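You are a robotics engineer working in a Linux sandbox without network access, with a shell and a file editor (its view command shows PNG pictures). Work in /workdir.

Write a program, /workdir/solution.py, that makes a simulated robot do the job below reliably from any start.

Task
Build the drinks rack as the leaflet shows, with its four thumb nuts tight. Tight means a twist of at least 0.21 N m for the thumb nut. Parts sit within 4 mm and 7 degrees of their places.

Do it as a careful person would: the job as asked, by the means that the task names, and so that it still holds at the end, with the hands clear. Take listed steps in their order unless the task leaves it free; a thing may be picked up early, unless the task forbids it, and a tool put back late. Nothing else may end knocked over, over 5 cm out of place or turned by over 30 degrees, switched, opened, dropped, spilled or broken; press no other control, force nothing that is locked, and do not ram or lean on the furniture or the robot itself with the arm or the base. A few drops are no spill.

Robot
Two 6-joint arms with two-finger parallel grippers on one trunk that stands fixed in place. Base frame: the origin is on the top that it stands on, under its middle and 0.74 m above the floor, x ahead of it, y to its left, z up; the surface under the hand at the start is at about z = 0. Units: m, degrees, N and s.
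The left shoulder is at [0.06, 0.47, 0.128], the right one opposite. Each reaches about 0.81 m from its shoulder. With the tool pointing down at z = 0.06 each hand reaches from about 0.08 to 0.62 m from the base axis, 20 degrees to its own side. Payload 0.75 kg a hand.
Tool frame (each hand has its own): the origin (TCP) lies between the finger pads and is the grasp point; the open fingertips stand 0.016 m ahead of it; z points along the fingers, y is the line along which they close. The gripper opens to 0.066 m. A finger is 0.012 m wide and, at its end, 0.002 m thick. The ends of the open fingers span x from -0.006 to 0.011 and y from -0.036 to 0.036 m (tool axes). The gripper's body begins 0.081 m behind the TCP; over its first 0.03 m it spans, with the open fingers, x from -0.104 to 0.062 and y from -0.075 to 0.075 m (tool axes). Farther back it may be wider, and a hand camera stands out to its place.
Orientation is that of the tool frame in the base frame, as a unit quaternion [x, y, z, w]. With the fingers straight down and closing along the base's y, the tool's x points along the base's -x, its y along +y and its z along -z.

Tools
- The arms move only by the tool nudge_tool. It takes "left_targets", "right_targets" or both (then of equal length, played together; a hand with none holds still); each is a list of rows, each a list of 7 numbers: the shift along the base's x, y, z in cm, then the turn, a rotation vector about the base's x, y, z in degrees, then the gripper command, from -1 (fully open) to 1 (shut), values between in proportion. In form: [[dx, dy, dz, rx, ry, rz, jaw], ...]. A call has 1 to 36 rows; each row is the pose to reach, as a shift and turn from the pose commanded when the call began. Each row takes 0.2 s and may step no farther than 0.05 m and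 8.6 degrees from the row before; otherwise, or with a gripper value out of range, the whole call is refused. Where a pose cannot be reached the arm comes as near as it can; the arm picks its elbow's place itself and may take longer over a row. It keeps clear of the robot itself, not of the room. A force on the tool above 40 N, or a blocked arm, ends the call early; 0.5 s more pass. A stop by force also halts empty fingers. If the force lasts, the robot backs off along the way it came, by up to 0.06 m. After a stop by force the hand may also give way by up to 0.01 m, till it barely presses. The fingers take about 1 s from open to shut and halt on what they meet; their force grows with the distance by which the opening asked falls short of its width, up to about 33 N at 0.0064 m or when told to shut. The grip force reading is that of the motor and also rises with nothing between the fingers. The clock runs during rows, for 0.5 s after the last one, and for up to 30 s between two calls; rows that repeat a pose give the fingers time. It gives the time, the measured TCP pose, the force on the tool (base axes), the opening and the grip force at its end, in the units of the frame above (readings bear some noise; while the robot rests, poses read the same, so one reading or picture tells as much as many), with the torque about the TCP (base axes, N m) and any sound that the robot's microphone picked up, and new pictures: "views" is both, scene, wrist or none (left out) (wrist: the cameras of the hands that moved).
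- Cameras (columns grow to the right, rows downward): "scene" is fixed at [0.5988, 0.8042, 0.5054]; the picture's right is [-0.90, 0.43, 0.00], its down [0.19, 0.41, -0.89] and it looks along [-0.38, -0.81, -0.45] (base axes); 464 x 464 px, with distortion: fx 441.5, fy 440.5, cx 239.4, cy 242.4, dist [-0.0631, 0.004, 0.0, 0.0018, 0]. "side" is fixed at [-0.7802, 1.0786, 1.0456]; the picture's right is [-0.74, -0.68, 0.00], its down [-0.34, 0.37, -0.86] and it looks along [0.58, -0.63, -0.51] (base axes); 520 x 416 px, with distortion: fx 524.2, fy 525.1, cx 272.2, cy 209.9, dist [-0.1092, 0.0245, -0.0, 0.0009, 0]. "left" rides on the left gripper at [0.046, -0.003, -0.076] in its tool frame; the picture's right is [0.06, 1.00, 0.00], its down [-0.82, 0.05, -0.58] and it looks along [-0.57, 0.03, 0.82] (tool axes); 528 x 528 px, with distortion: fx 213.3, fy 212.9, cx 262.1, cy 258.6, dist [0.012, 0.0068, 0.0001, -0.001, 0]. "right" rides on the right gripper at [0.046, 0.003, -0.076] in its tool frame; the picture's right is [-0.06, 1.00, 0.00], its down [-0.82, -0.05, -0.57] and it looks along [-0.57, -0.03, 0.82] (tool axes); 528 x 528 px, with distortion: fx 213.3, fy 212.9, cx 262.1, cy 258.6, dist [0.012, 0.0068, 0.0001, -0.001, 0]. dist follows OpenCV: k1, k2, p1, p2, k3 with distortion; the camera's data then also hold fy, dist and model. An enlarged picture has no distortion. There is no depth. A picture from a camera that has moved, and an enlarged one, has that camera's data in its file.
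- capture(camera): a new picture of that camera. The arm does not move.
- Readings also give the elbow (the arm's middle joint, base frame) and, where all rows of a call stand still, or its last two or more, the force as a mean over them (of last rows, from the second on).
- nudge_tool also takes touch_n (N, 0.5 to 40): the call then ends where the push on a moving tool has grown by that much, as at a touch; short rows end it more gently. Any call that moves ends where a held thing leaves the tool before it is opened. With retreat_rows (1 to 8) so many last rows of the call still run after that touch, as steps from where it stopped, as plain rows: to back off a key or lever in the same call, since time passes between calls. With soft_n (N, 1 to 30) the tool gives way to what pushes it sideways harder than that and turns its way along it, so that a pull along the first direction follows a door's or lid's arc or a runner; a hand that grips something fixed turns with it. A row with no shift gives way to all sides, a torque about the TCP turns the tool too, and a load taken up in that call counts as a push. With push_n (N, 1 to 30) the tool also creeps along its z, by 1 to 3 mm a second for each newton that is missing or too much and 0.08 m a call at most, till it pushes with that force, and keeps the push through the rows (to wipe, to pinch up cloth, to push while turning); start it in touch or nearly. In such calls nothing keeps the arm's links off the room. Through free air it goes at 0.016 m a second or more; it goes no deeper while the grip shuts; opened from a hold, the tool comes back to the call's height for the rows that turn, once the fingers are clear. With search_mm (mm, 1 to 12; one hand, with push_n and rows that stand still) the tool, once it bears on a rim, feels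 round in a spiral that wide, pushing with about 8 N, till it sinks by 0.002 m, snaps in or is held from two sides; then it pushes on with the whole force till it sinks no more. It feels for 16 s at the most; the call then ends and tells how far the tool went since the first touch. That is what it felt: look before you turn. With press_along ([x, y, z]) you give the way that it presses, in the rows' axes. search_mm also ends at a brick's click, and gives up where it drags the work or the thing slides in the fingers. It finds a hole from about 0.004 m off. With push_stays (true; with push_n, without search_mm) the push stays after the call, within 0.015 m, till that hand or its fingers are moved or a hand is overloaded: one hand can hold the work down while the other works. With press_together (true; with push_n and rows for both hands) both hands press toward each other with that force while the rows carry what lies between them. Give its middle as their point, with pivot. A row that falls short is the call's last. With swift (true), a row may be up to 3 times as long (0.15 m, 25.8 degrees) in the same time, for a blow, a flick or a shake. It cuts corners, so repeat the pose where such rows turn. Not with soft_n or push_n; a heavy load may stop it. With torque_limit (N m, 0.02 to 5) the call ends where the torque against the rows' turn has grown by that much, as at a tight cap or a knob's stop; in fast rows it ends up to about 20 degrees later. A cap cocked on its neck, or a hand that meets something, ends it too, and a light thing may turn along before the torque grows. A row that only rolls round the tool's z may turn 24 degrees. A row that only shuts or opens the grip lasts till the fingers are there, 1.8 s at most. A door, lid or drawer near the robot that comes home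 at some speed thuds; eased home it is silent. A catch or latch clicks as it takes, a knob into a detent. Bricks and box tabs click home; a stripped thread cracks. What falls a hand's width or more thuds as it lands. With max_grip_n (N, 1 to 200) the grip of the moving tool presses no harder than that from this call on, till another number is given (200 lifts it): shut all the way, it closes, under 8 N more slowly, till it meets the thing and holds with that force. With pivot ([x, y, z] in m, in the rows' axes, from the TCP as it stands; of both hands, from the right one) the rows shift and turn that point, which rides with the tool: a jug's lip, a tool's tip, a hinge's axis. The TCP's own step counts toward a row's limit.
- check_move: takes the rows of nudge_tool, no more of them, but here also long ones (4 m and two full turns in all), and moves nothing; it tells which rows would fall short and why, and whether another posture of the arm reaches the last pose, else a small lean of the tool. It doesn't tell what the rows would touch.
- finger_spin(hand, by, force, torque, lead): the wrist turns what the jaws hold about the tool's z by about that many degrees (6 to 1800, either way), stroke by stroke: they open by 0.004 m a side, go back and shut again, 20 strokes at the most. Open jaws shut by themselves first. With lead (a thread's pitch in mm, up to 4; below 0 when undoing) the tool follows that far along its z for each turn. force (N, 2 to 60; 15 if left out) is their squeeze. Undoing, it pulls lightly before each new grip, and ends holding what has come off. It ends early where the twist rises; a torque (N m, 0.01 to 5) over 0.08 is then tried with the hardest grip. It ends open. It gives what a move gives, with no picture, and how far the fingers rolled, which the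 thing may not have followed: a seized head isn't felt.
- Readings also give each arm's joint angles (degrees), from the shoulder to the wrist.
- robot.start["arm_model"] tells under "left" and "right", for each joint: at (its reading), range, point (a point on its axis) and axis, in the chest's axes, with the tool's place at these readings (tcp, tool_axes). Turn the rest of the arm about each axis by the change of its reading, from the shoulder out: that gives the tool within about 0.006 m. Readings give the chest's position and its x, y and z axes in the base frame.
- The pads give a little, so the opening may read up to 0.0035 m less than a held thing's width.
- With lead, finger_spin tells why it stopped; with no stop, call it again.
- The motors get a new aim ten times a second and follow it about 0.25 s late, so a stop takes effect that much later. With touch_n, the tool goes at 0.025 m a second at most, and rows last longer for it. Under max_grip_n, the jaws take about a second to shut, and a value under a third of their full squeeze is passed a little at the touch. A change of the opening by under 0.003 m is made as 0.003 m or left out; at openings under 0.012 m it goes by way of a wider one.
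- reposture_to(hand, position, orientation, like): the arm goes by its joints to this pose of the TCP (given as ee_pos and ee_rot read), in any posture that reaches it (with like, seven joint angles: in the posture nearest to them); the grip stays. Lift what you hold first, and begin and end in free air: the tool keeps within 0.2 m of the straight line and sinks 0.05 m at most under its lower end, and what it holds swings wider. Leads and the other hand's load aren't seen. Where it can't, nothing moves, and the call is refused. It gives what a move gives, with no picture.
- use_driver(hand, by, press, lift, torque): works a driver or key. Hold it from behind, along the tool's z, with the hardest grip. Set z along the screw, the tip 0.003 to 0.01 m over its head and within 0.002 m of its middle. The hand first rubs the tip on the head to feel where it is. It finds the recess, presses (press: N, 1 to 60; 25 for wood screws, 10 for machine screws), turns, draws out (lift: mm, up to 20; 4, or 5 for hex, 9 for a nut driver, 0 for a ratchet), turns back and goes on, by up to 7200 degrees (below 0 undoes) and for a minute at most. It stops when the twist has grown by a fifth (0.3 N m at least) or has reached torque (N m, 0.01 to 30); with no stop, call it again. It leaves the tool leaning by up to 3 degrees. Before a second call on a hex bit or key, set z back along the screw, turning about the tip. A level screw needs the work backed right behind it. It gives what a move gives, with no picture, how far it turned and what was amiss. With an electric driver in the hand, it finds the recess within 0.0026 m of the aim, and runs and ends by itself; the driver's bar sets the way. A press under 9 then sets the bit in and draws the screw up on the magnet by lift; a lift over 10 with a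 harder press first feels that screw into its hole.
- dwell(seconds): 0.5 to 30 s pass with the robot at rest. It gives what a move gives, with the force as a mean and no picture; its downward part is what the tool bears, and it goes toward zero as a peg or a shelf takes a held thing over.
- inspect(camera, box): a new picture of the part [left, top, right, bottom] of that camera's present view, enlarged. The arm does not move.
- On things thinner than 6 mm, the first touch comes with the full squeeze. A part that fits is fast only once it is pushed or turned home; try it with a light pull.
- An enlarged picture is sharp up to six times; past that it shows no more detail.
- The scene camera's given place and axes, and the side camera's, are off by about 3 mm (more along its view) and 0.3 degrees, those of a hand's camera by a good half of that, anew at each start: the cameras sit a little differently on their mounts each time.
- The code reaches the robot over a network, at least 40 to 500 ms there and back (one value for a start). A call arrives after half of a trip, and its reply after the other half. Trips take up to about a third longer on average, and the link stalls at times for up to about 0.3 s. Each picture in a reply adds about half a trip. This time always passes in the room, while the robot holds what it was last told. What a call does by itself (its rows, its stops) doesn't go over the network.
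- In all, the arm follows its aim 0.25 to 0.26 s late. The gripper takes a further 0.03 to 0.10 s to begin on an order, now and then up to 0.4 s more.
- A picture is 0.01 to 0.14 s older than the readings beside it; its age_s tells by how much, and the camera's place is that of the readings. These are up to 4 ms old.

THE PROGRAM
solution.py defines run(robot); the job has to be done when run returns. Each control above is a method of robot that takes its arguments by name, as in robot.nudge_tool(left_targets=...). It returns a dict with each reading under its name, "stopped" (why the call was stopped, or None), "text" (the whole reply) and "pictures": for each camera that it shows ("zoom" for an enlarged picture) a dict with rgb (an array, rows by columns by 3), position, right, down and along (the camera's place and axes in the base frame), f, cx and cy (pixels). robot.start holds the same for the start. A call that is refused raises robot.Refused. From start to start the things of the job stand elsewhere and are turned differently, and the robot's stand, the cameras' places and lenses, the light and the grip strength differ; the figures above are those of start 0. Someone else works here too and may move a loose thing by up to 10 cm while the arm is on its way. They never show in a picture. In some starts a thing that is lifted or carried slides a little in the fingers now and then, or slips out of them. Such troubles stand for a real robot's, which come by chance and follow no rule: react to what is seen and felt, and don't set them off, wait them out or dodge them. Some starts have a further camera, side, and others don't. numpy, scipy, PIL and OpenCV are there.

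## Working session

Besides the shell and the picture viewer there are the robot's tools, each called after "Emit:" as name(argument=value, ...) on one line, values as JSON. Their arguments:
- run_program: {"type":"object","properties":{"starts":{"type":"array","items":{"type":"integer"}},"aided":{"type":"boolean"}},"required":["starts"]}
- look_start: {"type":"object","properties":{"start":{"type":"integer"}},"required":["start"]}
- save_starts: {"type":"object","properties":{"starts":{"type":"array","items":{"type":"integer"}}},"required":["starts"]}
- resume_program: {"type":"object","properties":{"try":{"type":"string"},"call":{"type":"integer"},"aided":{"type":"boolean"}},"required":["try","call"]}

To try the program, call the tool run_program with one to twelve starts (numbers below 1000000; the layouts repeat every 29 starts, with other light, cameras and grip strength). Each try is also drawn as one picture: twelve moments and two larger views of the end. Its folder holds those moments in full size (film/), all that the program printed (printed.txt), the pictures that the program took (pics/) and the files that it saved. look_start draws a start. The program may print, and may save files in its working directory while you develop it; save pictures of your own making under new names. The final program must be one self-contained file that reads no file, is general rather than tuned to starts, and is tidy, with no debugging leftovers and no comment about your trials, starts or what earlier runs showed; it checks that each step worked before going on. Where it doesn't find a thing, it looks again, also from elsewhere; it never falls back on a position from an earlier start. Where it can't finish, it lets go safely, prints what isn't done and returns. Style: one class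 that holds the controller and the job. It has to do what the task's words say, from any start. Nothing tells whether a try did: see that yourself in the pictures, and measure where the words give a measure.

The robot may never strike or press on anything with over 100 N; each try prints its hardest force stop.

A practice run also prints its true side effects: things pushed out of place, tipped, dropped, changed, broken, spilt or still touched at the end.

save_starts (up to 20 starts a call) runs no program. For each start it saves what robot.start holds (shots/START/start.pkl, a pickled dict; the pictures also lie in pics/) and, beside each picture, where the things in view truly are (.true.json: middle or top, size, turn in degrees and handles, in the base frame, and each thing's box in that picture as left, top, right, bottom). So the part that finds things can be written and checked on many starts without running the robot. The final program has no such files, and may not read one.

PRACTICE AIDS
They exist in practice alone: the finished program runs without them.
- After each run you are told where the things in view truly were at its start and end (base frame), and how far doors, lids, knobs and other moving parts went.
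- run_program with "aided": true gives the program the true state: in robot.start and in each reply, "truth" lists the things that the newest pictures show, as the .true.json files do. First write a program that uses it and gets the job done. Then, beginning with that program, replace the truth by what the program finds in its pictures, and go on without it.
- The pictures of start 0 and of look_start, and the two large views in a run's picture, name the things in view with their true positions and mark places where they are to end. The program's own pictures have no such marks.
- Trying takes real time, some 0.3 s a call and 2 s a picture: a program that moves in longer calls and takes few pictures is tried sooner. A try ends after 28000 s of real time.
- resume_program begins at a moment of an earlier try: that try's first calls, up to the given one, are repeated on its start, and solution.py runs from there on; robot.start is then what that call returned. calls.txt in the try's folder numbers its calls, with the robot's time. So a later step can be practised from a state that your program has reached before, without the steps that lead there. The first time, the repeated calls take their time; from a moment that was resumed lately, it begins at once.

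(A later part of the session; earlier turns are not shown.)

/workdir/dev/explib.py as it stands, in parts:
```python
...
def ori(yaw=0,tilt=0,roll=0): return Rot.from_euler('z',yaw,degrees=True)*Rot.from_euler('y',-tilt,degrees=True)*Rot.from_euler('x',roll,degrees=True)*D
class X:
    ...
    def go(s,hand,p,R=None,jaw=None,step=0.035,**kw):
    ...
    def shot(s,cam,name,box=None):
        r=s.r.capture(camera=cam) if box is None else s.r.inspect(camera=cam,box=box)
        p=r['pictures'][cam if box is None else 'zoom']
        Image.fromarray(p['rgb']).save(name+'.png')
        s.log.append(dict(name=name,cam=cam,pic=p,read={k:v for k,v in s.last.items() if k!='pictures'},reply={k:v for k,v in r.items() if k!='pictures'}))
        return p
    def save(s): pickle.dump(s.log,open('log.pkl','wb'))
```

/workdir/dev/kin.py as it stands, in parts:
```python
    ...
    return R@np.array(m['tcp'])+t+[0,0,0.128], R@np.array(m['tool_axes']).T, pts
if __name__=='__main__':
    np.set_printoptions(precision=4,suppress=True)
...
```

```bash
cd /workdir; cat > dev/tile.py <<'E'
import sys,numpy as np,cv2
from PIL import Image
def tile(files,out,cols=3,size=None):
    ims=[]
    for f in files:
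        im=np.array(Image.open(f).convert('RGB')) if isinstance(f,str) else np.ascontiguousarray(f)
        if size: im=cv2.resize(im,(size,size*im.shape[0]//im.shape[1]),interpolation=cv2.INTER_AREA)
        if isinstance(f,str): cv2.putText(im,f.split('/')[-1][:-4],(4,im.shape[0]-8),0,0.5,(255,255,0),1)
        ims.append(im)
    H=max(i.shape[0] for i in ims);W=max(i.shape[1] for i in ims)
    rows=-(-len(ims)//cols); o=np.zeros((rows*H,cols*W,3),np.uint8)
    for k,i in enumerate(ims): o[k//cols*H:k//cols*H+i.shape[0],k%cols*W:k%cols*W+i.shape[1]]=i
    Image.fromarray(o).save(out)
if __name__=='__main__':
    tile(sys.argv[3:],'/workdir/tmp/t.png',int(sys.argv[1]),int(sys.argv[2]) or None)
E
cd runs/007_start0; python3 ../../dev/tile.py 3 0 deck?.png base?.png tray?.png; head -c 600 printed.txt
```

```text
left [0.36 0.23 0.16] [0.3564, 0.2291, 0.1633] [0.0, 0.986, -0.004, 0.168] [2.4, -3.0, 1.2] None 2.1 []
dict_keys(['stopped', 'text', 'taken', 'truth'])
[{'name': 'upper deck', 'centre': [0.365, 0.23, 0.015], 'size': [0.324, 0.15, 0.03], 'yaw': 0.0, 'tilt': 0, 'foot_top_z': [0.0, 0.03]}, {'name': 'rack post', 'centre': [0.495, -0.303, 0.091], 'size': [0.02, 0.02, 0.166], 'yaw': -90.0, 'tilt': 0, 'foot_top_z': [0.008, 0.174]}, {'name': 'bay divider', 'centre': [0.295, -0.312, 0.033], 'size': [0.005, 0.08, 0.05], 'yaw': -90.0, 'tilt': 0, 'foot_top_z': [0.008, 0.058]}, {'name': 'rack post', 'cent
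```

View /workdir/tmp/t.png

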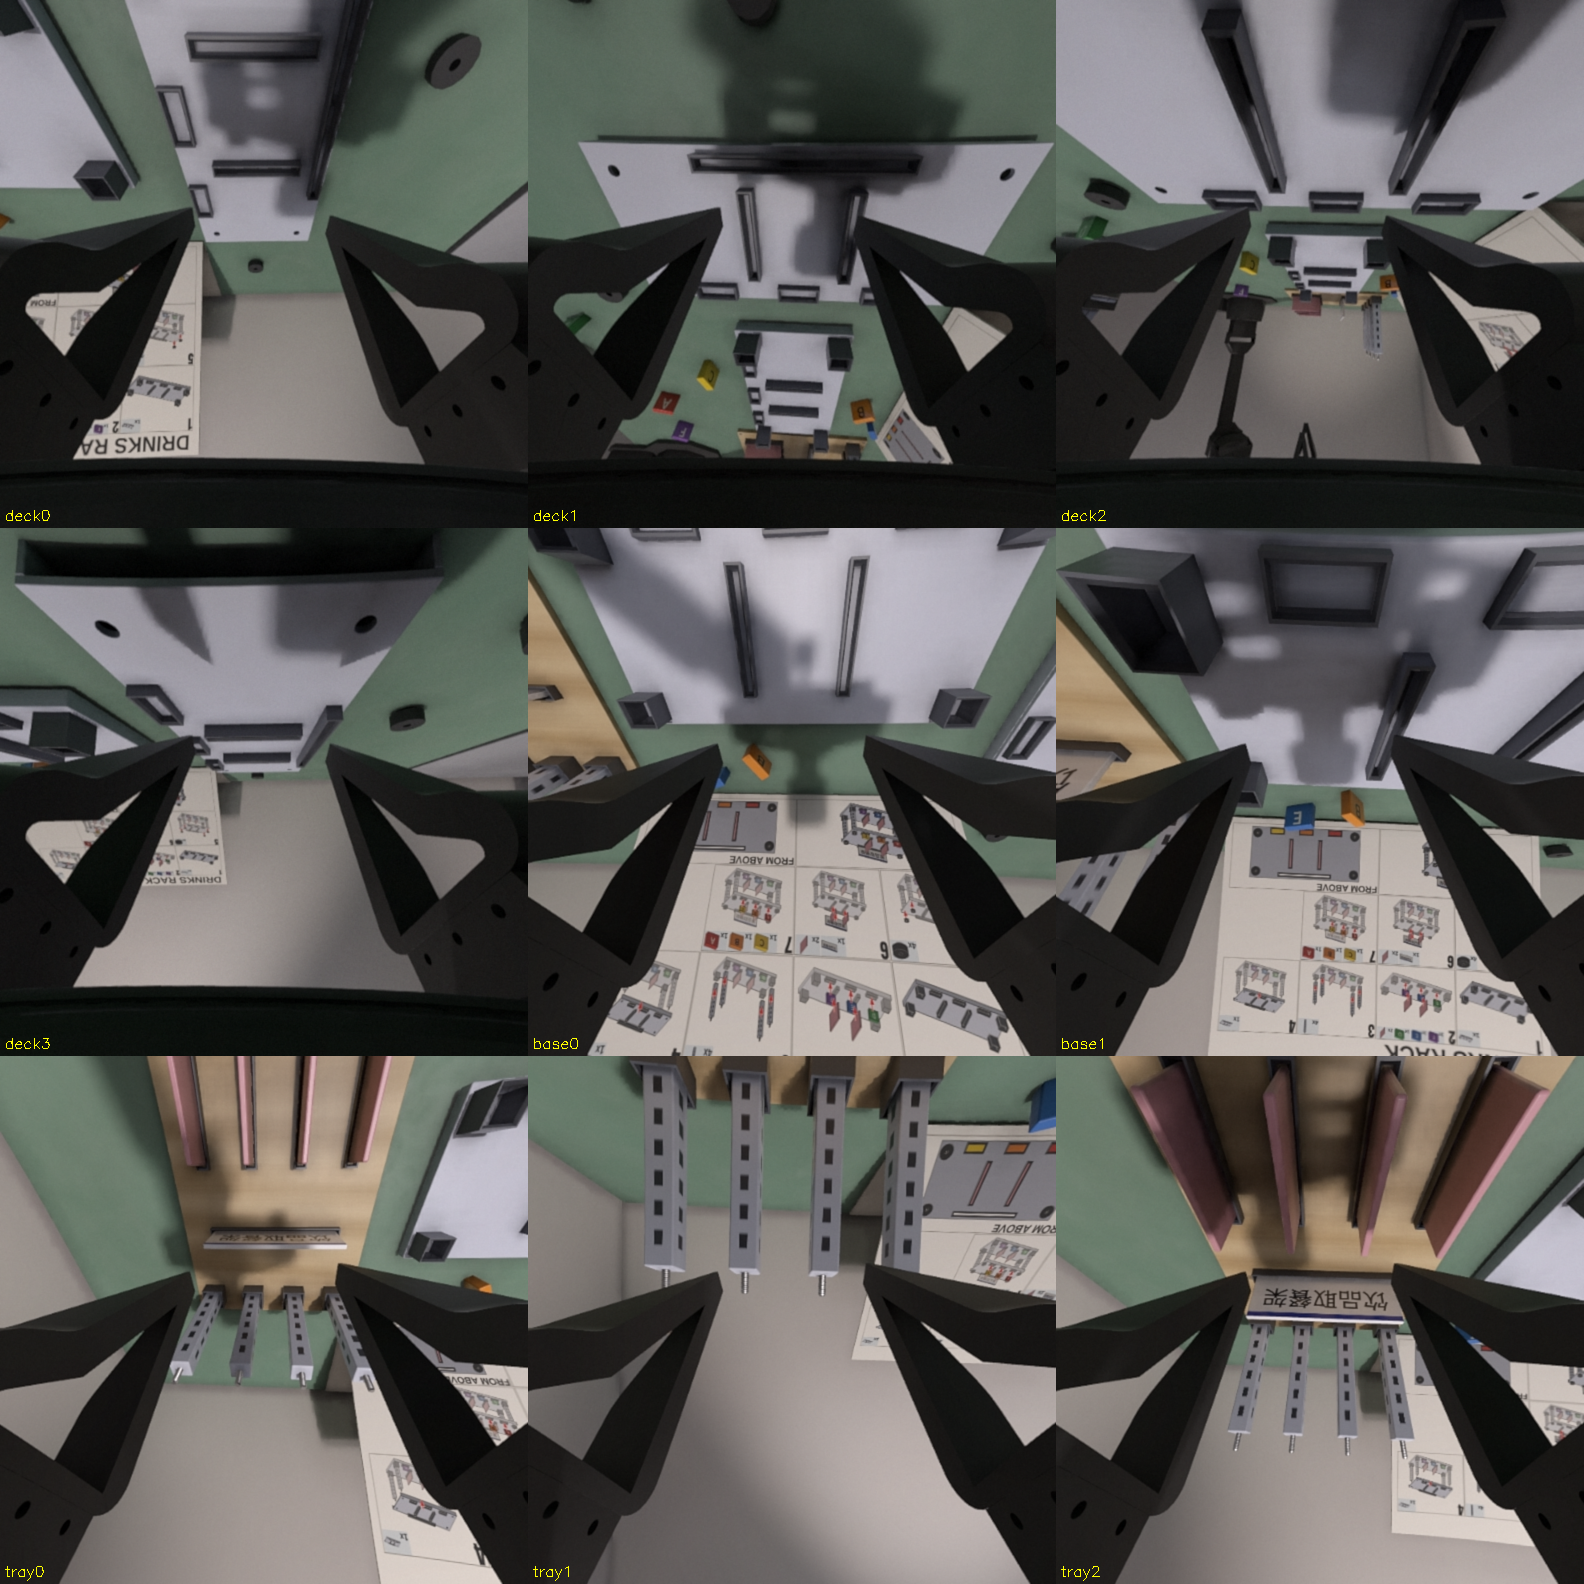

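```bash
cd /workdir; cat > solution.py <<'E'
import sys; sys.path.insert(0,'/workdir/dev')
from explib import *
def run(robot):
    x=X(robot); t0=time.time()
    x.go('left',[0.3,0.3,0.25],ori(0,0))
    P=np.array([0.33,-0.08,0.10])
    x.go('right',P,ori(0,0))
    def show(tag,r,c):
        print(tag,'cmd',np.round((c-P)*1000,1),'read',np.round((np.array(r['right_ee_pos'])-P)*1000,1),r['right_ee_rot'],r['right_ft_force'],r['right_joint angles'],r['time_s'])
    def step(d,n=1,**kw):
        c=x.st['right'][0]+np.array(d)/1000
        r=robot.nudge_tool(right_targets=[list(np.array(d)/10)+[0,0,0,-1]]*n,views='none',**kw)
        x.st['right']=(c,x.st['right'][1]); show('step',r,c); return r
    for k in range(3):
        r=robot.dwell(seconds=1); show('dwell',r,P)
    for k in range(2): step([0,0,0],3)
    for ax in range(3):
        for s in [1]*6+[-1]*10+[1]*4:
            d=[0,0,0]; d[ax]=s; step(d)
    print('real',time.time()-t0); t0=time.time()
    for k in range(3): robot.capture(camera='right')
    print('real',time.time()-t0); t0=time.time()
    for k in range(3): robot.inspect(camera='right',box=[132,0,396,264])
    print('real',time.time()-t0); t0=time.time()
E
```

```text
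(no output)
```

Emit:
run_program(starts=[0], aided=true)

```text
start 0: the program ran to its end; ended at 68 s after 73 calls; force stops 0; side effects: none; picture: runs/008_start0/film.png
truly, at the start (base frame, m): upper deck middle [0.365, 0.23, 0.015], turned 0.0 degrees; rack post middle [0.495, -0.303, 0.091], turned -90.0 degrees; bay divider middle [0.295, -0.312, 0.033], turned -90.0 degrees; rack post middle [0.495, -0.361, 0.091], turned -90.0 degrees; bay divider middle [0.295, -0.364, 0.033], turned -90.0 degrees; rack post middle [0.495, -0.419, 0.091], turned -90.0 degrees; bay divider middle [0.295, -0.416, 0.033], turned -90.0 degrees; rack post middle [0.495, -0.477, 0.091], turned -90.0 degrees; bay divider middle [0.295, -0.468, 0.033], turned -90.0 degrees; red bay tag middle [0.126, -0.125, 0.015], turned 159.0 degrees; orange bay tag middle [0.482, -0.112, 0.015], turned -145.0 degrees; yellow bay tag middle [0.227, -0.018, 0.015], turned 105.0 degrees; green bay tag middle [0.064, 0.087, 0.015], turned 23.0 degrees; blue bay tag middle [0.51, -0.172, 0.015], turned -69.0 degrees; purple bay tag middle [0.119, -0.259, 0.015], turned 146.0 degrees; drinks sign middle [0.405, -0.39, 0.038], turned -90.0 degrees
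truly, at the end (base frame, m): upper deck middle [0.365, 0.23, 0.015], turned 0.0 degrees; rack post middle [0.495, -0.303, 0.091], turned -90.0 degrees; bay divider middle [0.295, -0.312, 0.033], turned -90.0 degrees; rack post middle [0.495, -0.361, 0.091], turned -90.0 degrees; bay divider middle [0.295, -0.364, 0.033], turned -90.0 degrees; rack post middle [0.495, -0.419, 0.091], turned -90.0 degrees; bay divider middle [0.295, -0.416, 0.033], turned -90.0 degrees; rack post middle [0.495, -0.477, 0.091], turned -90.0 degrees; bay divider middle [0.295, -0.468, 0.033], turned -90.0 degrees; red bay tag middle [0.126, -0.125, 0.015], turned 159.0 degrees; orange bay tag middle [0.482, -0.112, 0.015], turned -145.0 degrees; yellow bay tag middle [0.227, -0.018, 0.015], turned 105.0 degrees; green bay tag middle [0.064, 0.087, 0.015], turned 23.0 degrees; blue bay tag middle [0.51, -0.172, 0.015], turned -69.0 degrees; purple bay tag middle [0.119, -0.259, 0.015], turned 146.0 degrees; drinks sign middle [0.405, -0.39, 0.038], turned -90.0 degrees
0.3, 75.3, 55.5] 49.8
step cmd [0. 0. 3.] read [-3.8 -5.1 -7.3] [0.0, 1.0, -0.01, -0.003] [-1.4, -1.5, -1.7] [55.5, 25.5, 0.0, 80.2, -0.3, 75.5, 55.5] 50.7
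step cmd [0. 0. 4.] read [-4.  -5.3 -7. ] [0.0, 1.0, -0.01, -0.003] [-0.2, -0.9, -0.9] [55.5, 25.5, 0.0, 80.1, -0.3, 75.5, 55.5] 51.6
step cmd [0. 0. 5.] read [-4.2 -5.6 -6.6] [0.0, 1.0, -0.011, -0.004] [-0.5, -0.1, -1.6] [55.5, 25.4, 0.0, 80.1, -0.3, 75.7, 55.5] 52.5
step cmd [0. 0. 6.] read [-3.7 -4.9 -4.6] [0.0, 1.0, -0.01, -0.003] [-0.5, -1.1, -1.8] [55.5, 25.4, 0.0, 79.7, -0.3, 76.0, 55.5] 53.3
step cmd [0. 0. 5.] read [-3.7 -4.8 -4.5] [0.0, 1.0, -0.01, -0.003] [0.8, 0.5, -0.2] [55.5, 25.4, 0.0, 79.7, -0.3, 76.0, 55.5] 54.2
step cmd [0. 0. 4.] read [-3.4 -4.4 -4.3] [0.0, 1.0, -0.009, -0.003] [-0.4, 0.8, -0.7] [55.5, 25.4, 0.0, 79.7, -0.3, 75.9, 55.5] 55.1
step cmd [0. 0. 3.] read [-2.8 -4.  -4.3] [0.0, 1.0, -0.007, -0.001] [1.2, 1.5, -1.0] [55.5, 25.4, 0.0, 79.7, -0.3, 75.7, 55.5] 56.0
step cmd [0. 0. 2.] read [-2.7 -3.8 -4.2] [0.0, 1.0, -0.006, -0.001] [0.6, 1.9, -0.3] [55.5, 25.4, 0.0, 79.7, -0.3, 75.6, 55.5] 56.9
step cmd [0. 0. 1.] read [-2.3 -3.2 -4.6] [0.0, 1.0, -0.005, 0.0] [1.2, 2.4, 0.1] [55.5, 25.4, 0.0, 79.7, -0.3, 75.4, 55.5] 57.8
step cmd [0. 0. 0.] read [-2.1 -2.9 -4.7] [0.0, 1.0, -0.005, 0.001] [1.9, 1.4, -0.5] [55.5, 25.4, 0.0, 79.8, -0.3, 75.2, 55.5] 58.6
step cmd [ 0.  0. -1.] read [-2.2 -2.8 -5.6] [0.0, 1.0, -0.004, 0.001] [1.8, 2.0, 0.4] [55.5, 25.4, 0.0, 80.0, -0.3, 75.0, 55.5] 59.5
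step cmd [ 0.  0. -2.] read [-2.4 -3.  -6.5] [0.0, 1.0, -0.004, 0.002] [1.6, 1.9, -0.4] [55.5, 25.4, 0.0, 80.1, -0.3, 74.8, 55.5] 60.4
step cmd [ 0.  0. -3.] read [-2.3 -2.9 -6.8] [0.0, 1.0, -0.003, 0.002] [1.7, 2.0, 0.4] [55.5, 25.4, 0.0, 80.2, -0.3, 74.6, 55.5] 61.3
step cmd [ 0.  0. -4.] read [-2.3 -2.5 -7.3] [0.0, 1.0, -0.003, 0.002] [1.6, 2.1, 0.9] [55.5, 25.4, 0.0, 80.3, -0.3, 74.4, 55.5] 62.2
step cmd [ 0.  0. -3.] read [-2.3 -2.6 -7.4] [0.0, 1.0, -0.003, 0.002] [0.3, 0.8, -0.1] [55.5, 25.4, 0.0, 80.3, -0.3, 74.4, 55.5] 63.0
step cmd [ 0.  0. -2.] read [-2.6 -3.  -7.4] [0.0, 1.0, -0.004, 0.001] [0.2, 0.3, -0.1] [55.5, 25.4, 0.0, 80.3, -0.3, 74.6, 55.5] 64.0
step cmd [ 0.  0. -1.] read [-2.7 -3.  -7.4] [0.0, 1.0, -0.004, 0.001] [0.6, 1.8, 0.2] [55.5, 25.4, 0.0, 80.3, -0.3, 74.6, 55.5] 64.8
step cmd [0. 0. 0.] read [-3.4 -4.2 -7.3] [0.0, 1.0, -0.006, -0.001] [-1.0, -0.8, -1.7] [55.5, 25.4, 0.0, 80.3, -0.3, 75.0, 55.5] 65.7
real 30.953138828277588
real 1.7999334335327148
real 1.5837512016296387
```

```bash
cd /workdir; cut -c1-150 $(ls -d runs/*|tail -1)/printed.txt
```

```text
left [0.3  0.3  0.25] [0.3007, 0.2979, 0.2555] [0.0, 1.0, -0.007, -0.001] [2.5, -2.3, 2.2] None 2.5 []
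right [ 0.33 -0.08  0.1 ] [0.3269, -0.0852, 0.0968] [-0.001, 1.0, -0.005, -0.001] [-1.3, -2.4, -0.5] None 5.1 []
dwell cmd [0. 0. 0.] read [-2.3 -4.2 -3. ] [-0.001, 1.0, -0.003, 0.001] [-0.8, -1.8, 1.0] [55.3, 25.0, 0.0, 80.1, -0.2, 75.1, 55.3] 6.7
dwell cmd [0. 0. 0.] read [-2.4 -4.1 -3.1] [-0.001, 1.0, -0.003, 0.001] [-1.2, -1.9, 0.2] [55.4, 25.0, 0.0, 80.1, -0.2, 75.1, 55.3] 8.4
dwell cmd [0. 0. 0.] read [-2.4 -4.  -3.2] [-0.001, 1.0, -0.003, 0.001] [-1.0, -0.9, 0.6] [55.4, 25.0, 0.0, 80.1, -0.2, 75.1, 55.3] 10.1
step cmd [0. 0. 0.] read [-2.4 -4.  -3.2] [-0.001, 1.0, -0.003, 0.001] [-0.8, -1.9, 0.8] [55.4, 25.0, 0.0, 80.1, -0.2, 75.1, 55.3] 11.4
step cmd [0. 0. 0.] read [-2.4 -3.9 -3.3] [-0.001, 1.0, -0.003, 0.001] [-1.0, -0.6, -0.9] [55.4, 25.0, 0.0, 80.1, -0.3, 75.1, 55.3] 12.7
step cmd [1. 0. 0.] read [-2.4 -3.9 -3.3] [-0.001, 1.0, -0.003, 0.001] [-0.7, -2.5, 0.3] [55.4, 25.0, 0.0, 80.1, -0.3, 75.0, 55.3] 13.6
step cmd [2. 0. 0.] read [-2.4 -3.9 -3.3] [-0.001, 1.0, -0.003, 0.001] [-1.6, -2.2, 0.0] [55.4, 25.0, 0.0, 80.1, -0.3, 75.1, 55.3] 14.4
step cmd [3. 0. 0.] read [-1.9 -3.5 -2.6] [-0.001, 1.0, -0.003, 0.001] [-1.7, -4.6, -0.7] [55.4, 25.1, 0.0, 79.9, -0.3, 75.2, 55.3] 15.3
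step cmd [4. 0. 0.] read [-1.5 -3.1 -2.9] [-0.001, 1.0, -0.003, 0.001] [-2.9, -4.1, -0.7] [55.4, 25.2, 0.0, 79.7, -0.3, 75.3, 55.3] 16.2
step cmd [5. 0. 0.] read [-0.8 -2.9 -3.2] [-0.001, 1.0, -0.003, 0.001] [-3.6, -4.0, -1.3] [55.3, 25.4, 0.0, 79.5, -0.3, 75.3, 55.3] 17.1
step cmd [6. 0. 0.] read [ 0.  -2.9 -2.6] [-0.001, 1.0, -0.003, 0.001] [-2.8, -4.0, -0.8] [55.2, 25.4, 0.0, 79.3, -0.3, 75.5, 55.1] 18.0
step cmd [5. 0. 0.] read [ 0.2 -2.9 -2.5] [-0.001, 1.0, -0.003, 0.001] [-1.9, -2.6, 0.1] [55.2, 25.4, 0.0, 79.3, -0.3, 75.5, 55.1] 18.9
step cmd [4. 0. 0.] read [ 0.2 -2.8 -2.5] [-0.001, 1.0, -0.003, 0.001] [0.0, -0.6, 0.4] [55.2, 25.5, 0.0, 79.2, -0.3, 75.5, 55.1] 19.7
step cmd [3. 0. 0.] read [ 0.3 -2.8 -2.6] [-0.001, 1.0, -0.003, 0.002] [0.5, 0.0, 0.6] [55.2, 25.5, 0.0, 79.3, -0.3, 75.5, 55.1] 20.6
step cmd [2. 0. 0.] read [ 0.3 -2.8 -3.1] [-0.001, 1.0, -0.003, 0.002] [1.5, 1.4, 1.5] [55.2, 25.5, 0.0, 79.4, -0.3, 75.3, 55.1] 21.5
step cmd [1. 0. 0.] read [ 0.  -3.  -3.8] [-0.001, 1.0, -0.003, 0.002] [1.8, 2.3, 0.9] [55.2, 25.5, 0.0, 79.5, -0.3, 75.2, 55.1] 22.4
step cmd [0. 0. 0.] read [-0.4 -3.  -4.1] [0.0, 1.0, -0.003, 0.001] [1.6, 2.4, 0.1] [55.2, 25.5, 0.0, 79.6, -0.3, 75.2, 55.2] 23.3
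step cmd [-1.  0.  0.] read [-1.1 -4.3 -6.4] [0.0, 1.0, -0.004, 0.0] [2.3, 2.3, 1.0] [55.2, 25.5, 0.0, 80.0, -0.3, 75.0, 55.3] 24.2
step cmd [-2.  0.  0.] read [-2.6 -3.9 -7.2] [0.0, 1.0, -0.005, 0.0] [2.7, 3.4, 0.2] [55.4, 25.4, 0.0, 80.1, -0.3, 75.0, 55.4] 25.0
step cmd [-3.  0.  0.] read [-3.  -4.2 -7.6] [0.0, 1.0, -0.006, -0.001] [2.4, 3.8, 0.4] [55.4, 25.4, 0.0, 80.3, -0.3, 74.9, 55.5] 25.9
step cmd [-4.  0.  0.] read [-4.7 -3.8 -8.6] [0.0, 1.0, -0.007, -0.002] [2.7, 3.7, 0.1] [55.6, 25.4, 0.0, 80.5, -0.3, 74.8, 55.7] 26.8
step cmd [-3.  0.  0.] read [-4.8 -3.8 -8.6] [0.0, 1.0, -0.007, -0.001] [2.4, 2.3, -0.5] [55.6, 25.4, 0.0, 80.5, -0.3, 74.8, 55.7] 27.7
step cmd [-2.  0.  0.] read [-4.8 -3.8 -8.5] [0.0, 1.0, -0.007, -0.001] [-0.1, -0.1, -0.5] [55.6, 25.4, 0.0, 80.5, -0.3, 74.8, 55.7] 28.6
step cmd [-1.  0.  0.] read [-4.8 -3.9 -8.3] [0.0, 1.0, -0.007, -0.002] [-1.4, -0.2, -1.4] [55.6, 25.4, 0.0, 80.5, -0.3, 74.9, 55.7] 29.5
step cmd [0. 0. 0.] read [-4.8 -4.1 -7.6] [0.0, 1.0, -0.007, -0.002] [-1.1, -2.3, -1.0] [55.6, 25.4, 0.0, 80.4, -0.3, 75.0, 55.7] 30.3
step cmd [0. 1. 0.] read [-4.7 -4.  -7.4] [0.0, 1.0, -0.007, -0.002] [-1.6, -2.2, -0.6] [55.6, 25.4, 0.0, 80.4, -0.3, 75.0, 55.7] 31.2
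step cmd [0. 2. 0.] read [-4.  -3.2 -6.1] [0.0, 1.0, -0.006, -0.001] [-1.2, -2.6, -1.3] [55.6, 25.4, 0.0, 80.1, -0.3, 75.1, 55.7] 32.1
step cmd [0. 3. 0.] read [-3.4 -2.4 -4.5] [0.0, 1.0, -0.004, 0.0] [-1.9, -2.7, -0.7] [55.6, 25.4, 0.0, 79.7, -0.3, 75.3, 55.7] 33.0
step cmd [0. 4. 0.] read [-2.9 -1.5 -3. ] [0.0, 1.0, -0.003, 0.001] [-2.9, -3.7, -0.3] [55.6, 25.4, 0.0, 79.5, -0.3, 75.4, 55.7] 33.9
step cmd [0. 5. 0.] read [-2.4 -0.8 -3.4] [0.0, 1.0, -0.003, 0.002] [-2.0, -3.9, 0.2] [55.6, 25.5, 0.0, 79.3, -0.3, 75.4, 55.7] 34.8
step cmd [0. 6. 0.] read [-2.3 -0.6 -3.4] [0.0, 1.0, -0.003, 0.002] [-3.1, -4.0, -0.2] [55.6, 25.6, 0.0, 79.2, -0.3, 75.4, 55.7] 35.6
step cmd [0. 5. 0.] read [-2.3 -0.5 -3.4] [0.0, 1.0, -0.003, 0.002] [-2.1, -5.1, 0.1] [55.6, 25.6, 0.0, 79.2, -0.3, 75.4, 55.7] 36.5
step cmd [0. 4. 0.] read [-2.3 -0.5 -3.4] [0.0, 1.0, -0.003, 0.002] [-0.8, -2.1, 0.1] [55.6, 25.6, 0.0, 79.2, -0.3, 75.5, 55.7] 37.4
step cmd [0. 3. 0.] read [-2.3 -0.4 -3.3] [0.0, 1.0, -0.003, 0.002] [0.5, -0.3, 0.6] [55.6, 25.6, 0.0, 79.1, -0.3, 75.5, 55.7] 38.3
step cmd [0. 2. 0.] read [-2.3 -0.4 -3.4] [0.0, 1.0, -0.003, 0.002] [0.8, 1.5, 0.8] [55.6, 25.6, 0.0, 79.1, -0.3, 75.5, 55.7] 39.2
step cmd [0. 1. 0.] read [-2.7 -1.1 -4.8] [0.0, 1.0, -0.004, 0.001] [1.2, 3.3, 0.7] [55.6, 25.6, 0.0, 79.4, -0.3, 75.3, 55.7] 40.1
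step cmd [0. 0. 0.] read [-3.3 -1.9 -6.5] [0.0, 1.0, -0.005, 0.0] [2.0, 3.7, 0.5] [55.6, 25.6, 0.0, 79.8, -0.3, 75.1, 55.7] 40.9
step cmd [ 0. -1.  0.] read [-3.9 -3.  -7.8] [0.0, 1.0, -0.006, -0.001] [2.8, 4.1, 0.4] [55.6, 25.6, 0.0, 80.0, -0.3, 75.1, 55.7] 41.8
step cmd [ 0. -2.  0.] read [-3.9 -3.1 -7.8] [0.0, 1.0, -0.006, -0.001] [2.1, 4.3, 0.7] [55.6, 25.6, 0.0, 80.1, -0.3, 75.1, 55.7] 42.7
step cmd [ 0. -3.  0.] read [-3.8 -4.  -9.2] [0.0, 1.0, -0.007, -0.002] [2.3, 4.9, 0.2] [55.6, 25.6, 0.0, 80.4, -0.3, 74.9, 55.6] 43.6
step cmd [ 0. -4.  0.] read [ -4.   -5.3 -10.3] [0.0, 1.0, -0.009, -0.003] [1.9, 4.7, -0.4] [55.5, 25.5, 0.0, 80.6, -0.3, 74.8, 55.5] 44.5
step cmd [ 0. -3.  0.] read [ -4.   -5.4 -10.3] [0.0, 1.0, -0.009, -0.003] [2.0, 3.0, 0.0] [55.5, 25.5, 0.0, 80.6, -0.3, 74.8, 55.5] 45.4
step cmd [ 0. -2.  0.] read [ -4.   -5.4 -10.1] [0.0, 1.0, -0.009, -0.003] [0.1, 1.0, -1.0] [55.5, 25.5, 0.0, 80.6, -0.3, 74.8, 55.5] 46.2
step cmd [ 0. -1.  0.] read [ -4.   -5.4 -10. ] [0.0, 1.0, -0.009, -0.003] [-0.1, -0.6, -0.8] [55.5, 25.5, 0.0, 80.6, -0.3, 74.8, 55.5] 47.1
step cmd [0. 0. 0.] read [-3.5 -4.6 -8.6] [0.0, 1.0, -0.008, -0.002] [-1.9, -2.2, -1.5] [55.5, 25.5, 0.0, 80.4, -0.3, 75.0, 55.5] 48.0
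step cmd [0. 0. 1.] read [-3.5 -4.6 -8.4] [0.0, 1.0, -0.008, -0.002] [-0.7, -2.0, -2.0] [55.5, 25.5, 0.0, 80.3, -0.3, 75.0, 55.5] 48.9
step cmd [0. 0. 2.] read [-3.6 -4.8 -7.7] [0.0, 1.0, -0.009, -0.003] [-1.0, -1.9, -1.5] [55.5, 25.5, 0.0, 80.2, -0.3, 75.3, 55.5] 49.8
step cmd [0. 0. 3.] read [-3.8 -5.1 -7.3] [0.0, 1.0, -0.01, -0.003] [-1.4, -1.5, -1.7] [55.5, 25.5, 0.0, 80.2, -0.3, 75.5, 55.5] 50.7
step cmd [0. 0. 4.] read [-4.  -5.3 -7. ] [0.0, 1.0, -0.01, -0.003] [-0.2, -0.9, -0.9] [55.5, 25.5, 0.0, 80.1, -0.3, 75.5, 55.5] 51.6
step cmd [0. 0. 5.] read [-4.2 -5.6 -6.6] [0.0, 1.0, -0.011, -0.004] [-0.5, -0.1, -1.6] [55.5, 25.4, 0.0, 80.1, -0.3, 75.7, 55.5] 52.5
step cmd [0. 0. 6.] read [-3.7 -4.9 -4.6] [0.0, 1.0, -0.01, -0.003] [-0.5, -1.1, -1.8] [55.5, 25.4, 0.0, 79.7, -0.3, 76.0, 55.5] 53.3
step cmd [0. 0. 5.] read [-3.7 -4.8 -4.5] [0.0, 1.0, -0.01, -0.003] [0.8, 0.5, -0.2] [55.5, 25.4, 0.0, 79.7, -0.3, 76.0, 55.5] 54.2
step cmd [0. 0. 4.] read [-3.4 -4.4 -4.3] [0.0, 1.0, -0.009, -0.003] [-0.4, 0.8, -0.7] [55.5, 25.4, 0.0, 79.7, -0.3, 75.9, 55.5] 55.1
step cmd [0. 0. 3.] read [-2.8 -4.  -4.3] [0.0, 1.0, -0.007, -0.001] [1.2, 1.5, -1.0] [55.5, 25.4, 0.0, 79.7, -0.3, 75.7, 55.5] 56.0
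step cmd [0. 0. 2.] read [-2.7 -3.8 -4.2] [0.0, 1.0, -0.006, -0.001] [0.6, 1.9, -0.3] [55.5, 25.4, 0.0, 79.7, -0.3, 75.6, 55.5] 56.9
step cmd [0. 0. 1.] read [-2.3 -3.2 -4.6] [0.0, 1.0, -0.005, 0.0] [1.2, 2.4, 0.1] [55.5, 25.4, 0.0, 79.7, -0.3, 75.4, 55.5] 57.8
step cmd [0. 0. 0.] read [-2.1 -2.9 -4.7] [0.0, 1.0, -0.005, 0.001] [1.9, 1.4, -0.5] [55.5, 25.4, 0.0, 79.8, -0.3, 75.2, 55.5] 58.6
step cmd [ 0.  0. -1.] read [-2.2 -2.8 -5.6] [0.0, 1.0, -0.004, 0.001] [1.8, 2.0, 0.4] [55.5, 25.4, 0.0, 80.0, -0.3, 75.0, 55.5] 59.5
step cmd [ 0.  0. -2.] read [-2.4 -3.  -6.5] [0.0, 1.0, -0.004, 0.002] [1.6, 1.9, -0.4] [55.5, 25.4, 0.0, 80.1, -0.3, 74.8, 55.5] 60.4
step cmd [ 0.  0. -3.] read [-2.3 -2.9 -6.8] [0.0, 1.0, -0.003, 0.002] [1.7, 2.0, 0.4] [55.5, 25.4, 0.0, 80.2, -0.3, 74.6, 55.5] 61.3
step cmd [ 0.  0. -4.] read [-2.3 -2.5 -7.3] [0.0, 1.0, -0.003, 0.002] [1.6, 2.1, 0.9] [55.5, 25.4, 0.0, 80.3, -0.3, 74.4, 55.5] 62.2
step cmd [ 0.  0. -3.] read [-2.3 -2.6 -7.4] [0.0, 1.0, -0.003, 0.002] [0.3, 0.8, -0.1] [55.5, 25.4, 0.0, 80.3, -0.3, 74.4, 55.5] 63.0
step cmd [ 0.  0. -2.] read [-2.6 -3.  -7.4] [0.0, 1.0, -0.004, 0.001] [0.2, 0.3, -0.1] [55.5, 25.4, 0.0, 80.3, -0.3, 74.6, 55.5] 64.0
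step cmd [ 0.  0. -1.] read [-2.7 -3.  -7.4] [0.0, 1.0, -0.004, 0.001] [0.6, 1.8, 0.2] [55.5, 25.4, 0.0, 80.3, -0.3, 74.6, 55.5] 64.8
step cmd [0. 0. 0.] read [-3.4 -4.2 -7.3] [0.0, 1.0, -0.006, -0.001] [-1.0, -0.8, -1.7] [55.5, 25.4, 0.0, 80.3, -0.3, 75.0, 55.5] 65.7
real 30.953138828277588
real 1.7999334335327148
real 1.5837512016296387
```

```bash
cd /workdir; cat shots/*/pics/*scene.true.json | grep -o '"name": "[a-z ]*", "centre": [^]]*], "size": [^]]*]' | sed 's/"centre": [^]]*],//' | sort | uniq -c; cat > solution.py <<'E'
import sys; sys.path.insert(0,'/workdir/dev')
from explib import *
def run(robot):
    x=X(robot)
    TOP=[132,0,396,264]; W=[0,0,528,528]; M=[88,0,440,352]
    def s(h,n,*boxes):
        robot.dwell(seconds=0.5); x.last=robot.dwell(seconds=0.5)
        for k,b in enumerate(boxes): x.shot(h,f'{n}_{k}',b)
    x.go('left',[0.365,0.24,0.24],ori(-90,-20)); s('left','deckA',None,W,M)
    x.go('left',[0.365,0.18,0.16],ori(-90,0)); s('left','deckB',M,W)
    x.go('left',[0.25,0.19,0.10],ori(-90,0)); s('left','deckC',TOP)
    x.go('left',[0.40,0.19,0.10],ori(-90,0)); s('left','deckD',TOP)
    x.go('left',[0.40,0.24,0.07],ori(-90,20)); s('left','deckE',TOP,W)
    x.go('left',[0.25,0.23,0.08],ori(0,50)); s('left','deckF',TOP,W)
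    x.go('left',[0.36,0.23,0.12],ori(0,10)); s('left','deckG',TOP,M)
    x.go('left',[0.37,0.27,0.15],ori(90,10)); s('left','deckH',TOP,W)
    x.go('left',[0.37,0.2,0.2],ori(0,0))
    x.go('left',[0.365,0.05,0.09],ori(-90,30)); s('left','baseL',TOP,W)
    x.go('left',[0.2,0.15,0.10],ori(0,0));
    x.go('left',[0.18,0.15,0.06],ori(0,10)); s('left','nutA',TOP)
    x.go('left',[0.2,0.15,0.05],ori(0,40)); s('left','nutB',TOP)
    x.go('left',[0.25,0.33,0.25],ori(0,0))
    x.go('right',[0.40,-0.06,0.22],ori(0,0)); s('right','baseA',None,W,M)
    x.go('right',[0.34,-0.17,0.10],ori(0,0)); s('right','baseB',TOP,W)
    x.go('right',[0.44,-0.17,0.10],ori(0,0)); s('right','baseC',TOP,W)
    x.go('right',[0.37,-0.06,0.10],ori(0,10)); s('right','baseD',TOP,W)
    x.go('right',[0.33,-0.1,0.08],ori(0,45)); s('right','baseE',TOP,W)
    x.go('right',[0.34,-0.15,0.12],ori(0,20))
    x.go('right',[0.35,-0.13,0.12],ori(90,30)); s('right','baseF',TOP,W)
    x.go('right',[0.34,-0.2,0.28],ori(0,0))
    x.go('right',[0.42,-0.39,0.27],ori(0,0)); s('right','trayA',TOP,W)
    x.go('right',[0.52,-0.39,0.24],ori(0,10)); s('right','trayB',TOP,W)
    x.go('right',[0.40,-0.39,0.24],ori(0,10))
    x.go('right',[0.42,-0.39,0.17],ori(0,45)); s('right','trayC',TOP,W)
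    x.go('right',[0.34,-0.39,0.13],ori(0,10)); s('right','trayD',TOP,W)
    x.go('right',[0.36,-0.39,0.16],ori(0,10))
    x.go('right',[0.36,-0.39,0.16],ori(90,25)); s('right','trayE',TOP,W)
    x.go('right',[0.36,-0.36,0.3],ori(0,0))
    x.go('right',[0.5,-0.3,0.33],ori(0,70))
    for j in (-1,-0.5,0,0.4,0.7,1):
        x.go('right',[0.5,-0.3,0.33],jaw=j); s('right',f'fing{j}',W); print(x.last['right_gripper_width'])
    x.save()
E
```

```text
    116 "name": "bay divider",  "size": [0.005, 0.08, 0.05]
     29 "name": "blue bay tag",  "size": [0.036, 0.012, 0.03]
     29 "name": "drinks sign",  "size": [0.15, 0.005, 0.06]
     29 "name": "green bay tag",  "size": [0.036, 0.012, 0.03]
     29 "name": "orange bay tag",  "size": [0.036, 0.012, 0.03]
     29 "name": "purple bay tag",  "size": [0.036, 0.012, 0.03]
    116 "name": "rack post",  "size": [0.02, 0.02, 0.166]
     29 "name": "red bay tag",  "size": [0.036, 0.012, 0.03]
     29 "name": "upper deck",  "size": [0.324, 0.15, 0.03]
     29 "name": "yellow bay tag",  "size": [0.036, 0.012, 0.03]
```

Emit:
run_program(starts=[0], aided=true)

```text
start 0: the program ran to its end; ended at 169 s after 141 calls; force stops 0; side effects: none; picture: runs/009_start0/film.png
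truly, at the start (base frame, m): upper deck middle [0.365, 0.23, 0.015], turned 0.0 degrees; rack post middle [0.495, -0.303, 0.091], turned -90.0 degrees; bay divider middle [0.295, -0.312, 0.033], turned -90.0 degrees; rack post middle [0.495, -0.361, 0.091], turned -90.0 degrees; bay divider middle [0.295, -0.364, 0.033], turned -90.0 degrees; rack post middle [0.495, -0.419, 0.091], turned -90.0 degrees; bay divider middle [0.295, -0.416, 0.033], turned -90.0 degrees; rack post middle [0.495, -0.477, 0.091], turned -90.0 degrees; bay divider middle [0.295, -0.468, 0.033], turned -90.0 degrees; red bay tag middle [0.126, -0.125, 0.015], turned 159.0 degrees; orange bay tag middle [0.482, -0.112, 0.015], turned -145.0 degrees; yellow bay tag middle [0.227, -0.018, 0.015], turned 105.0 degrees; green bay tag middle [0.064, 0.087, 0.015], turned 23.0 degrees; blue bay tag middle [0.51, -0.172, 0.015], turned -69.0 degrees; purple bay tag middle [0.119, -0.259, 0.015], turned 146.0 degrees; drinks sign middle [0.405, -0.39, 0.038], turned -90.0 degrees
truly, at the end (base frame, m): upper deck middle [0.365, 0.23, 0.015], turned 0.0 degrees; rack post middle [0.495, -0.303, 0.091], turned -90.0 degrees; bay divider middle [0.295, -0.312, 0.033], turned -90.0 degrees; rack post middle [0.495, -0.361, 0.091], turned -90.0 degrees; bay divider middle [0.295, -0.364, 0.033], turned -90.0 degrees; rack post middle [0.495, -0.419, 0.091], turned -90.0 degrees; bay divider middle [0.295, -0.416, 0.033], turned -90.0 degrees; rack post middle [0.495, -0.477, 0.091], turned -90.0 degrees; bay divider middle [0.295, -0.468, 0.033], turned -90.0 degrees; red bay tag middle [0.126, -0.125, 0.015], turned 159.0 degrees; orange bay tag middle [0.482, -0.112, 0.015], turned -145.0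 degrees; yellow bay tag middle [0.227, -0.018, 0.015], turned 105.0 degrees; green bay tag middle [0.064, 0.087, 0.015], turned 23.0 degrees; blue bay tag middle [0.51, -0.172, 0.015], turned -69.0 degrees; purple bay tag middle [0.119, -0.259, 0.015], turned 146.0 degrees; drinks sign middle [0.405, -0.39, 0.038], turned -90.0 degrees
ht [ 0.34 -0.17  0.1 ] [0.337, -0.1709, 0.0945] [0.002, 1.0, -0.007, -0.005] [2.3, 2.5, -0.9] None 78.4 []
right [ 0.44 -0.17  0.1 ] [0.4345, -0.1748, 0.0967] [0.004, 1.0, -0.002, -0.003] [-3.0, -2.2, -1.2] None 83.2 []
right [ 0.37 -0.06  0.1 ] [0.3646, -0.0642, 0.0961] [-0.005, 0.996, -0.004, 0.084] [-3.3, -4.4, -0.5] None 88.2 []
right [ 0.33 -0.1   0.08] [0.3279, -0.1035, 0.0703] [-0.004, 0.925, -0.008, 0.379] [1.2, 3.4, -1.0] None 93.5 []
right [ 0.34 -0.15  0.12] [0.3357, -0.1545, 0.1083] [-0.004, 0.985, -0.012, 0.174] [-0.1, -0.4, -2.4] None 98.4 []
right [ 0.35 -0.13  0.12] [0.3449, -0.1345, 0.1173] [-0.682, 0.684, 0.19, 0.174] [-2.7, -1.5, 0.0] None 101.7 []
right [ 0.34 -0.2   0.28] [0.3366, -0.2008, 0.2778] [-0.005, 1.0, -0.002, -0.002] [-3.3, -2.9, -1.9] None 108.6 []
right [ 0.42 -0.39  0.27] [0.4164, -0.3912, 0.2681] [0.002, 1.0, 0.001, -0.005] [-1.9, 0.2, -1.6] None 110.5 []
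right [ 0.52 -0.39  0.24] [0.5141, -0.3907, 0.2364] [-0.002, 0.997, 0.004, 0.078] [-4.2, -0.7, -3.3] None 115.2 []
right [ 0.4  -0.39  0.24] [0.4022, -0.3914, 0.2376] [0.0, 0.997, 0.002, 0.081] [3.1, 0.8, 1.7] None 120.2 []
right [ 0.42 -0.39  0.17] [0.4185, -0.3926, 0.1683] [0.002, 0.927, 0.002, 0.376] [2.7, 0.0, 0.8] None 122.1 []
right [ 0.34 -0.39  0.13] [0.335, -0.3918, 0.129] [-0.003, 0.996, 0.003, 0.089] [-2.4, -0.8, -0.8] None 127.4 []
right [ 0.36 -0.39  0.16] [0.3544, -0.3913, 0.158] [0.0, 0.996, 0.002, 0.085] [-2.8, -0.1, -0.5] None 132.0 []
right [ 0.36 -0.39  0.16] [0.3541, -0.3906, 0.1599] [-0.688, 0.691, 0.166, 0.144] [-3.2, 0.0, -1.5] None 135.3 []
right [ 0.36 -0.36  0.3 ] [0.3572, -0.3625, 0.2996] [-0.004, 1.0, 0.003, -0.002] [-3.6, -0.2, -1.7] None 142.2 []
right [ 0.5  -0.3   0.33] [0.4982, -0.3038, 0.3312] [0.002, 0.821, 0.001, 0.571] [0.4, -1.2, 2.8] None 145.1 []
right [ 0.5  -0.3   0.33] [0.4986, -0.3034, 0.331] [0.0, 0.82, 0.0, 0.573] [0.5, -1.4, 1.7] None 145.9 []
0.066
right [ 0.5  -0.3   0.33] [0.4989, -0.3024, 0.3303] [-0.004, 0.819, 0.0, 0.574] [-0.1, -0.1, 1.2] None 149.9 []
0.0501
right [ 0.5  -0.3   0.33] [0.499, -0.3016, 0.33] [-0.003, 0.819, 0.003, 0.574] [0.2, 1.1, 0.7] None 153.9 []
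0.033
right [ 0.5  -0.3   0.33] [0.499, -0.302, 0.3287] [-0.002, 0.82, 0.002, 0.573] [0.1, -0.3, 0.7] None 157.9 []
0.0201
right [ 0.5  -0.3   0.33] [0.4983, -0.3011, 0.3273] [-0.004, 0.822, 0.003, 0.57] [-0.4, 1.1, -0.1] None 161.9 []
0.0099
right [ 0.5  -0.3   0.33] [0.4988, -0.3014, 0.3283] [-0.003, 0.82, 0.002, 0.573] [0.7, 0.1, 0.8] None 165.9 []
0.0
```

```bash
cd /workdir; cd $(ls -d runs/*|tail -1); python3 ../../dev/tile.py 3 0 deckA_0.png deckA_1.png deckA_2.png deckC_0.png deckD_0.png deckF_0.png nutA_0.png nutB_0.png baseB_0.png
```

```text
(no output)
```

View /workdir/tmp/t.png

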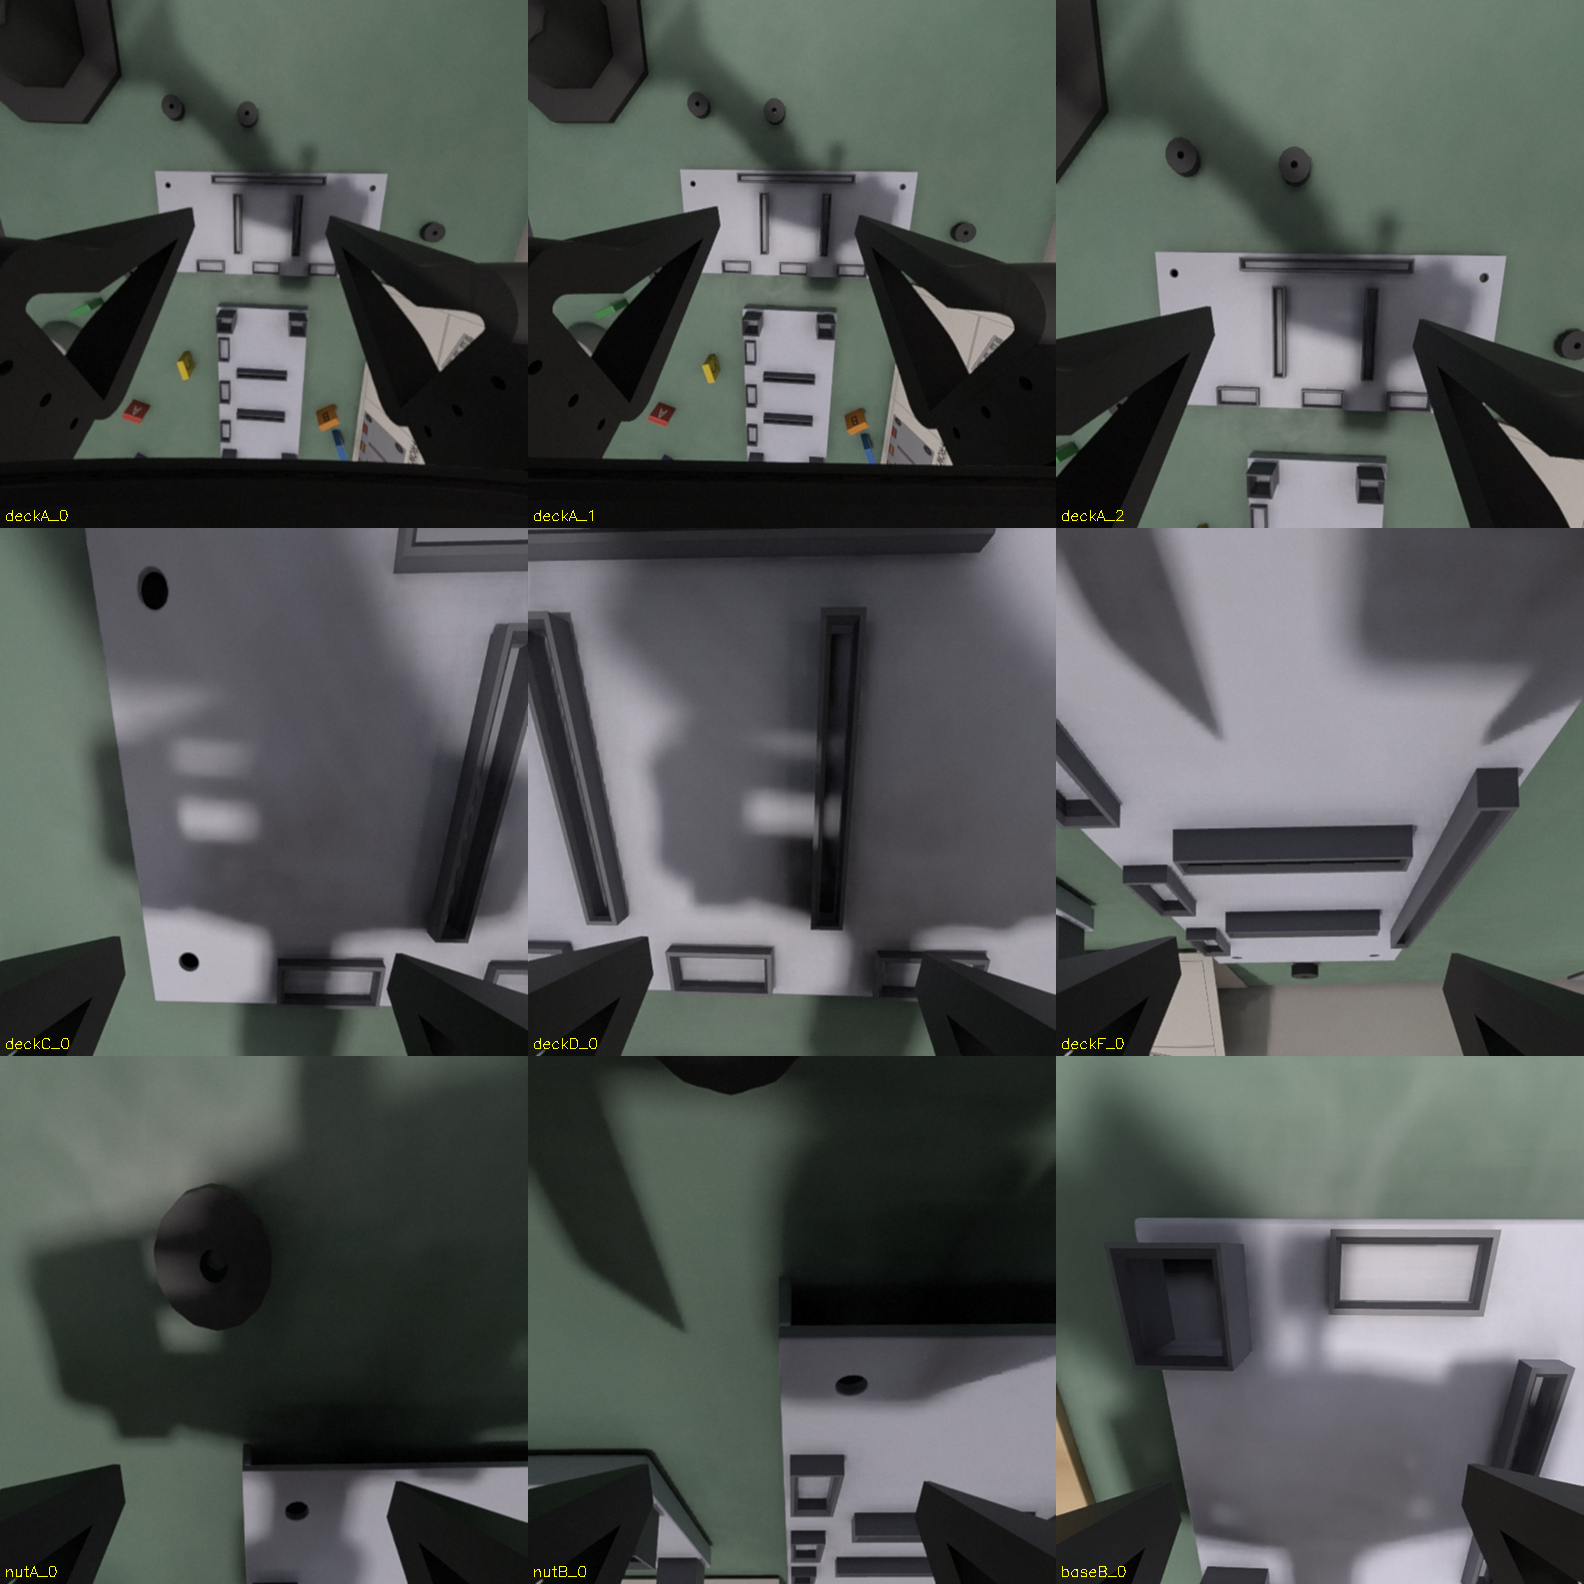

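```bash
cd /workdir; cd $(ls -d runs/*|tail -1); python3 ../../dev/tile.py 3 0 baseA_2.png baseC_0.png baseD_0.png baseE_1.png baseF_0.png baseL_1.png trayA_0.png trayB_0.png trayE_1.png
```

```text
(no output)
```

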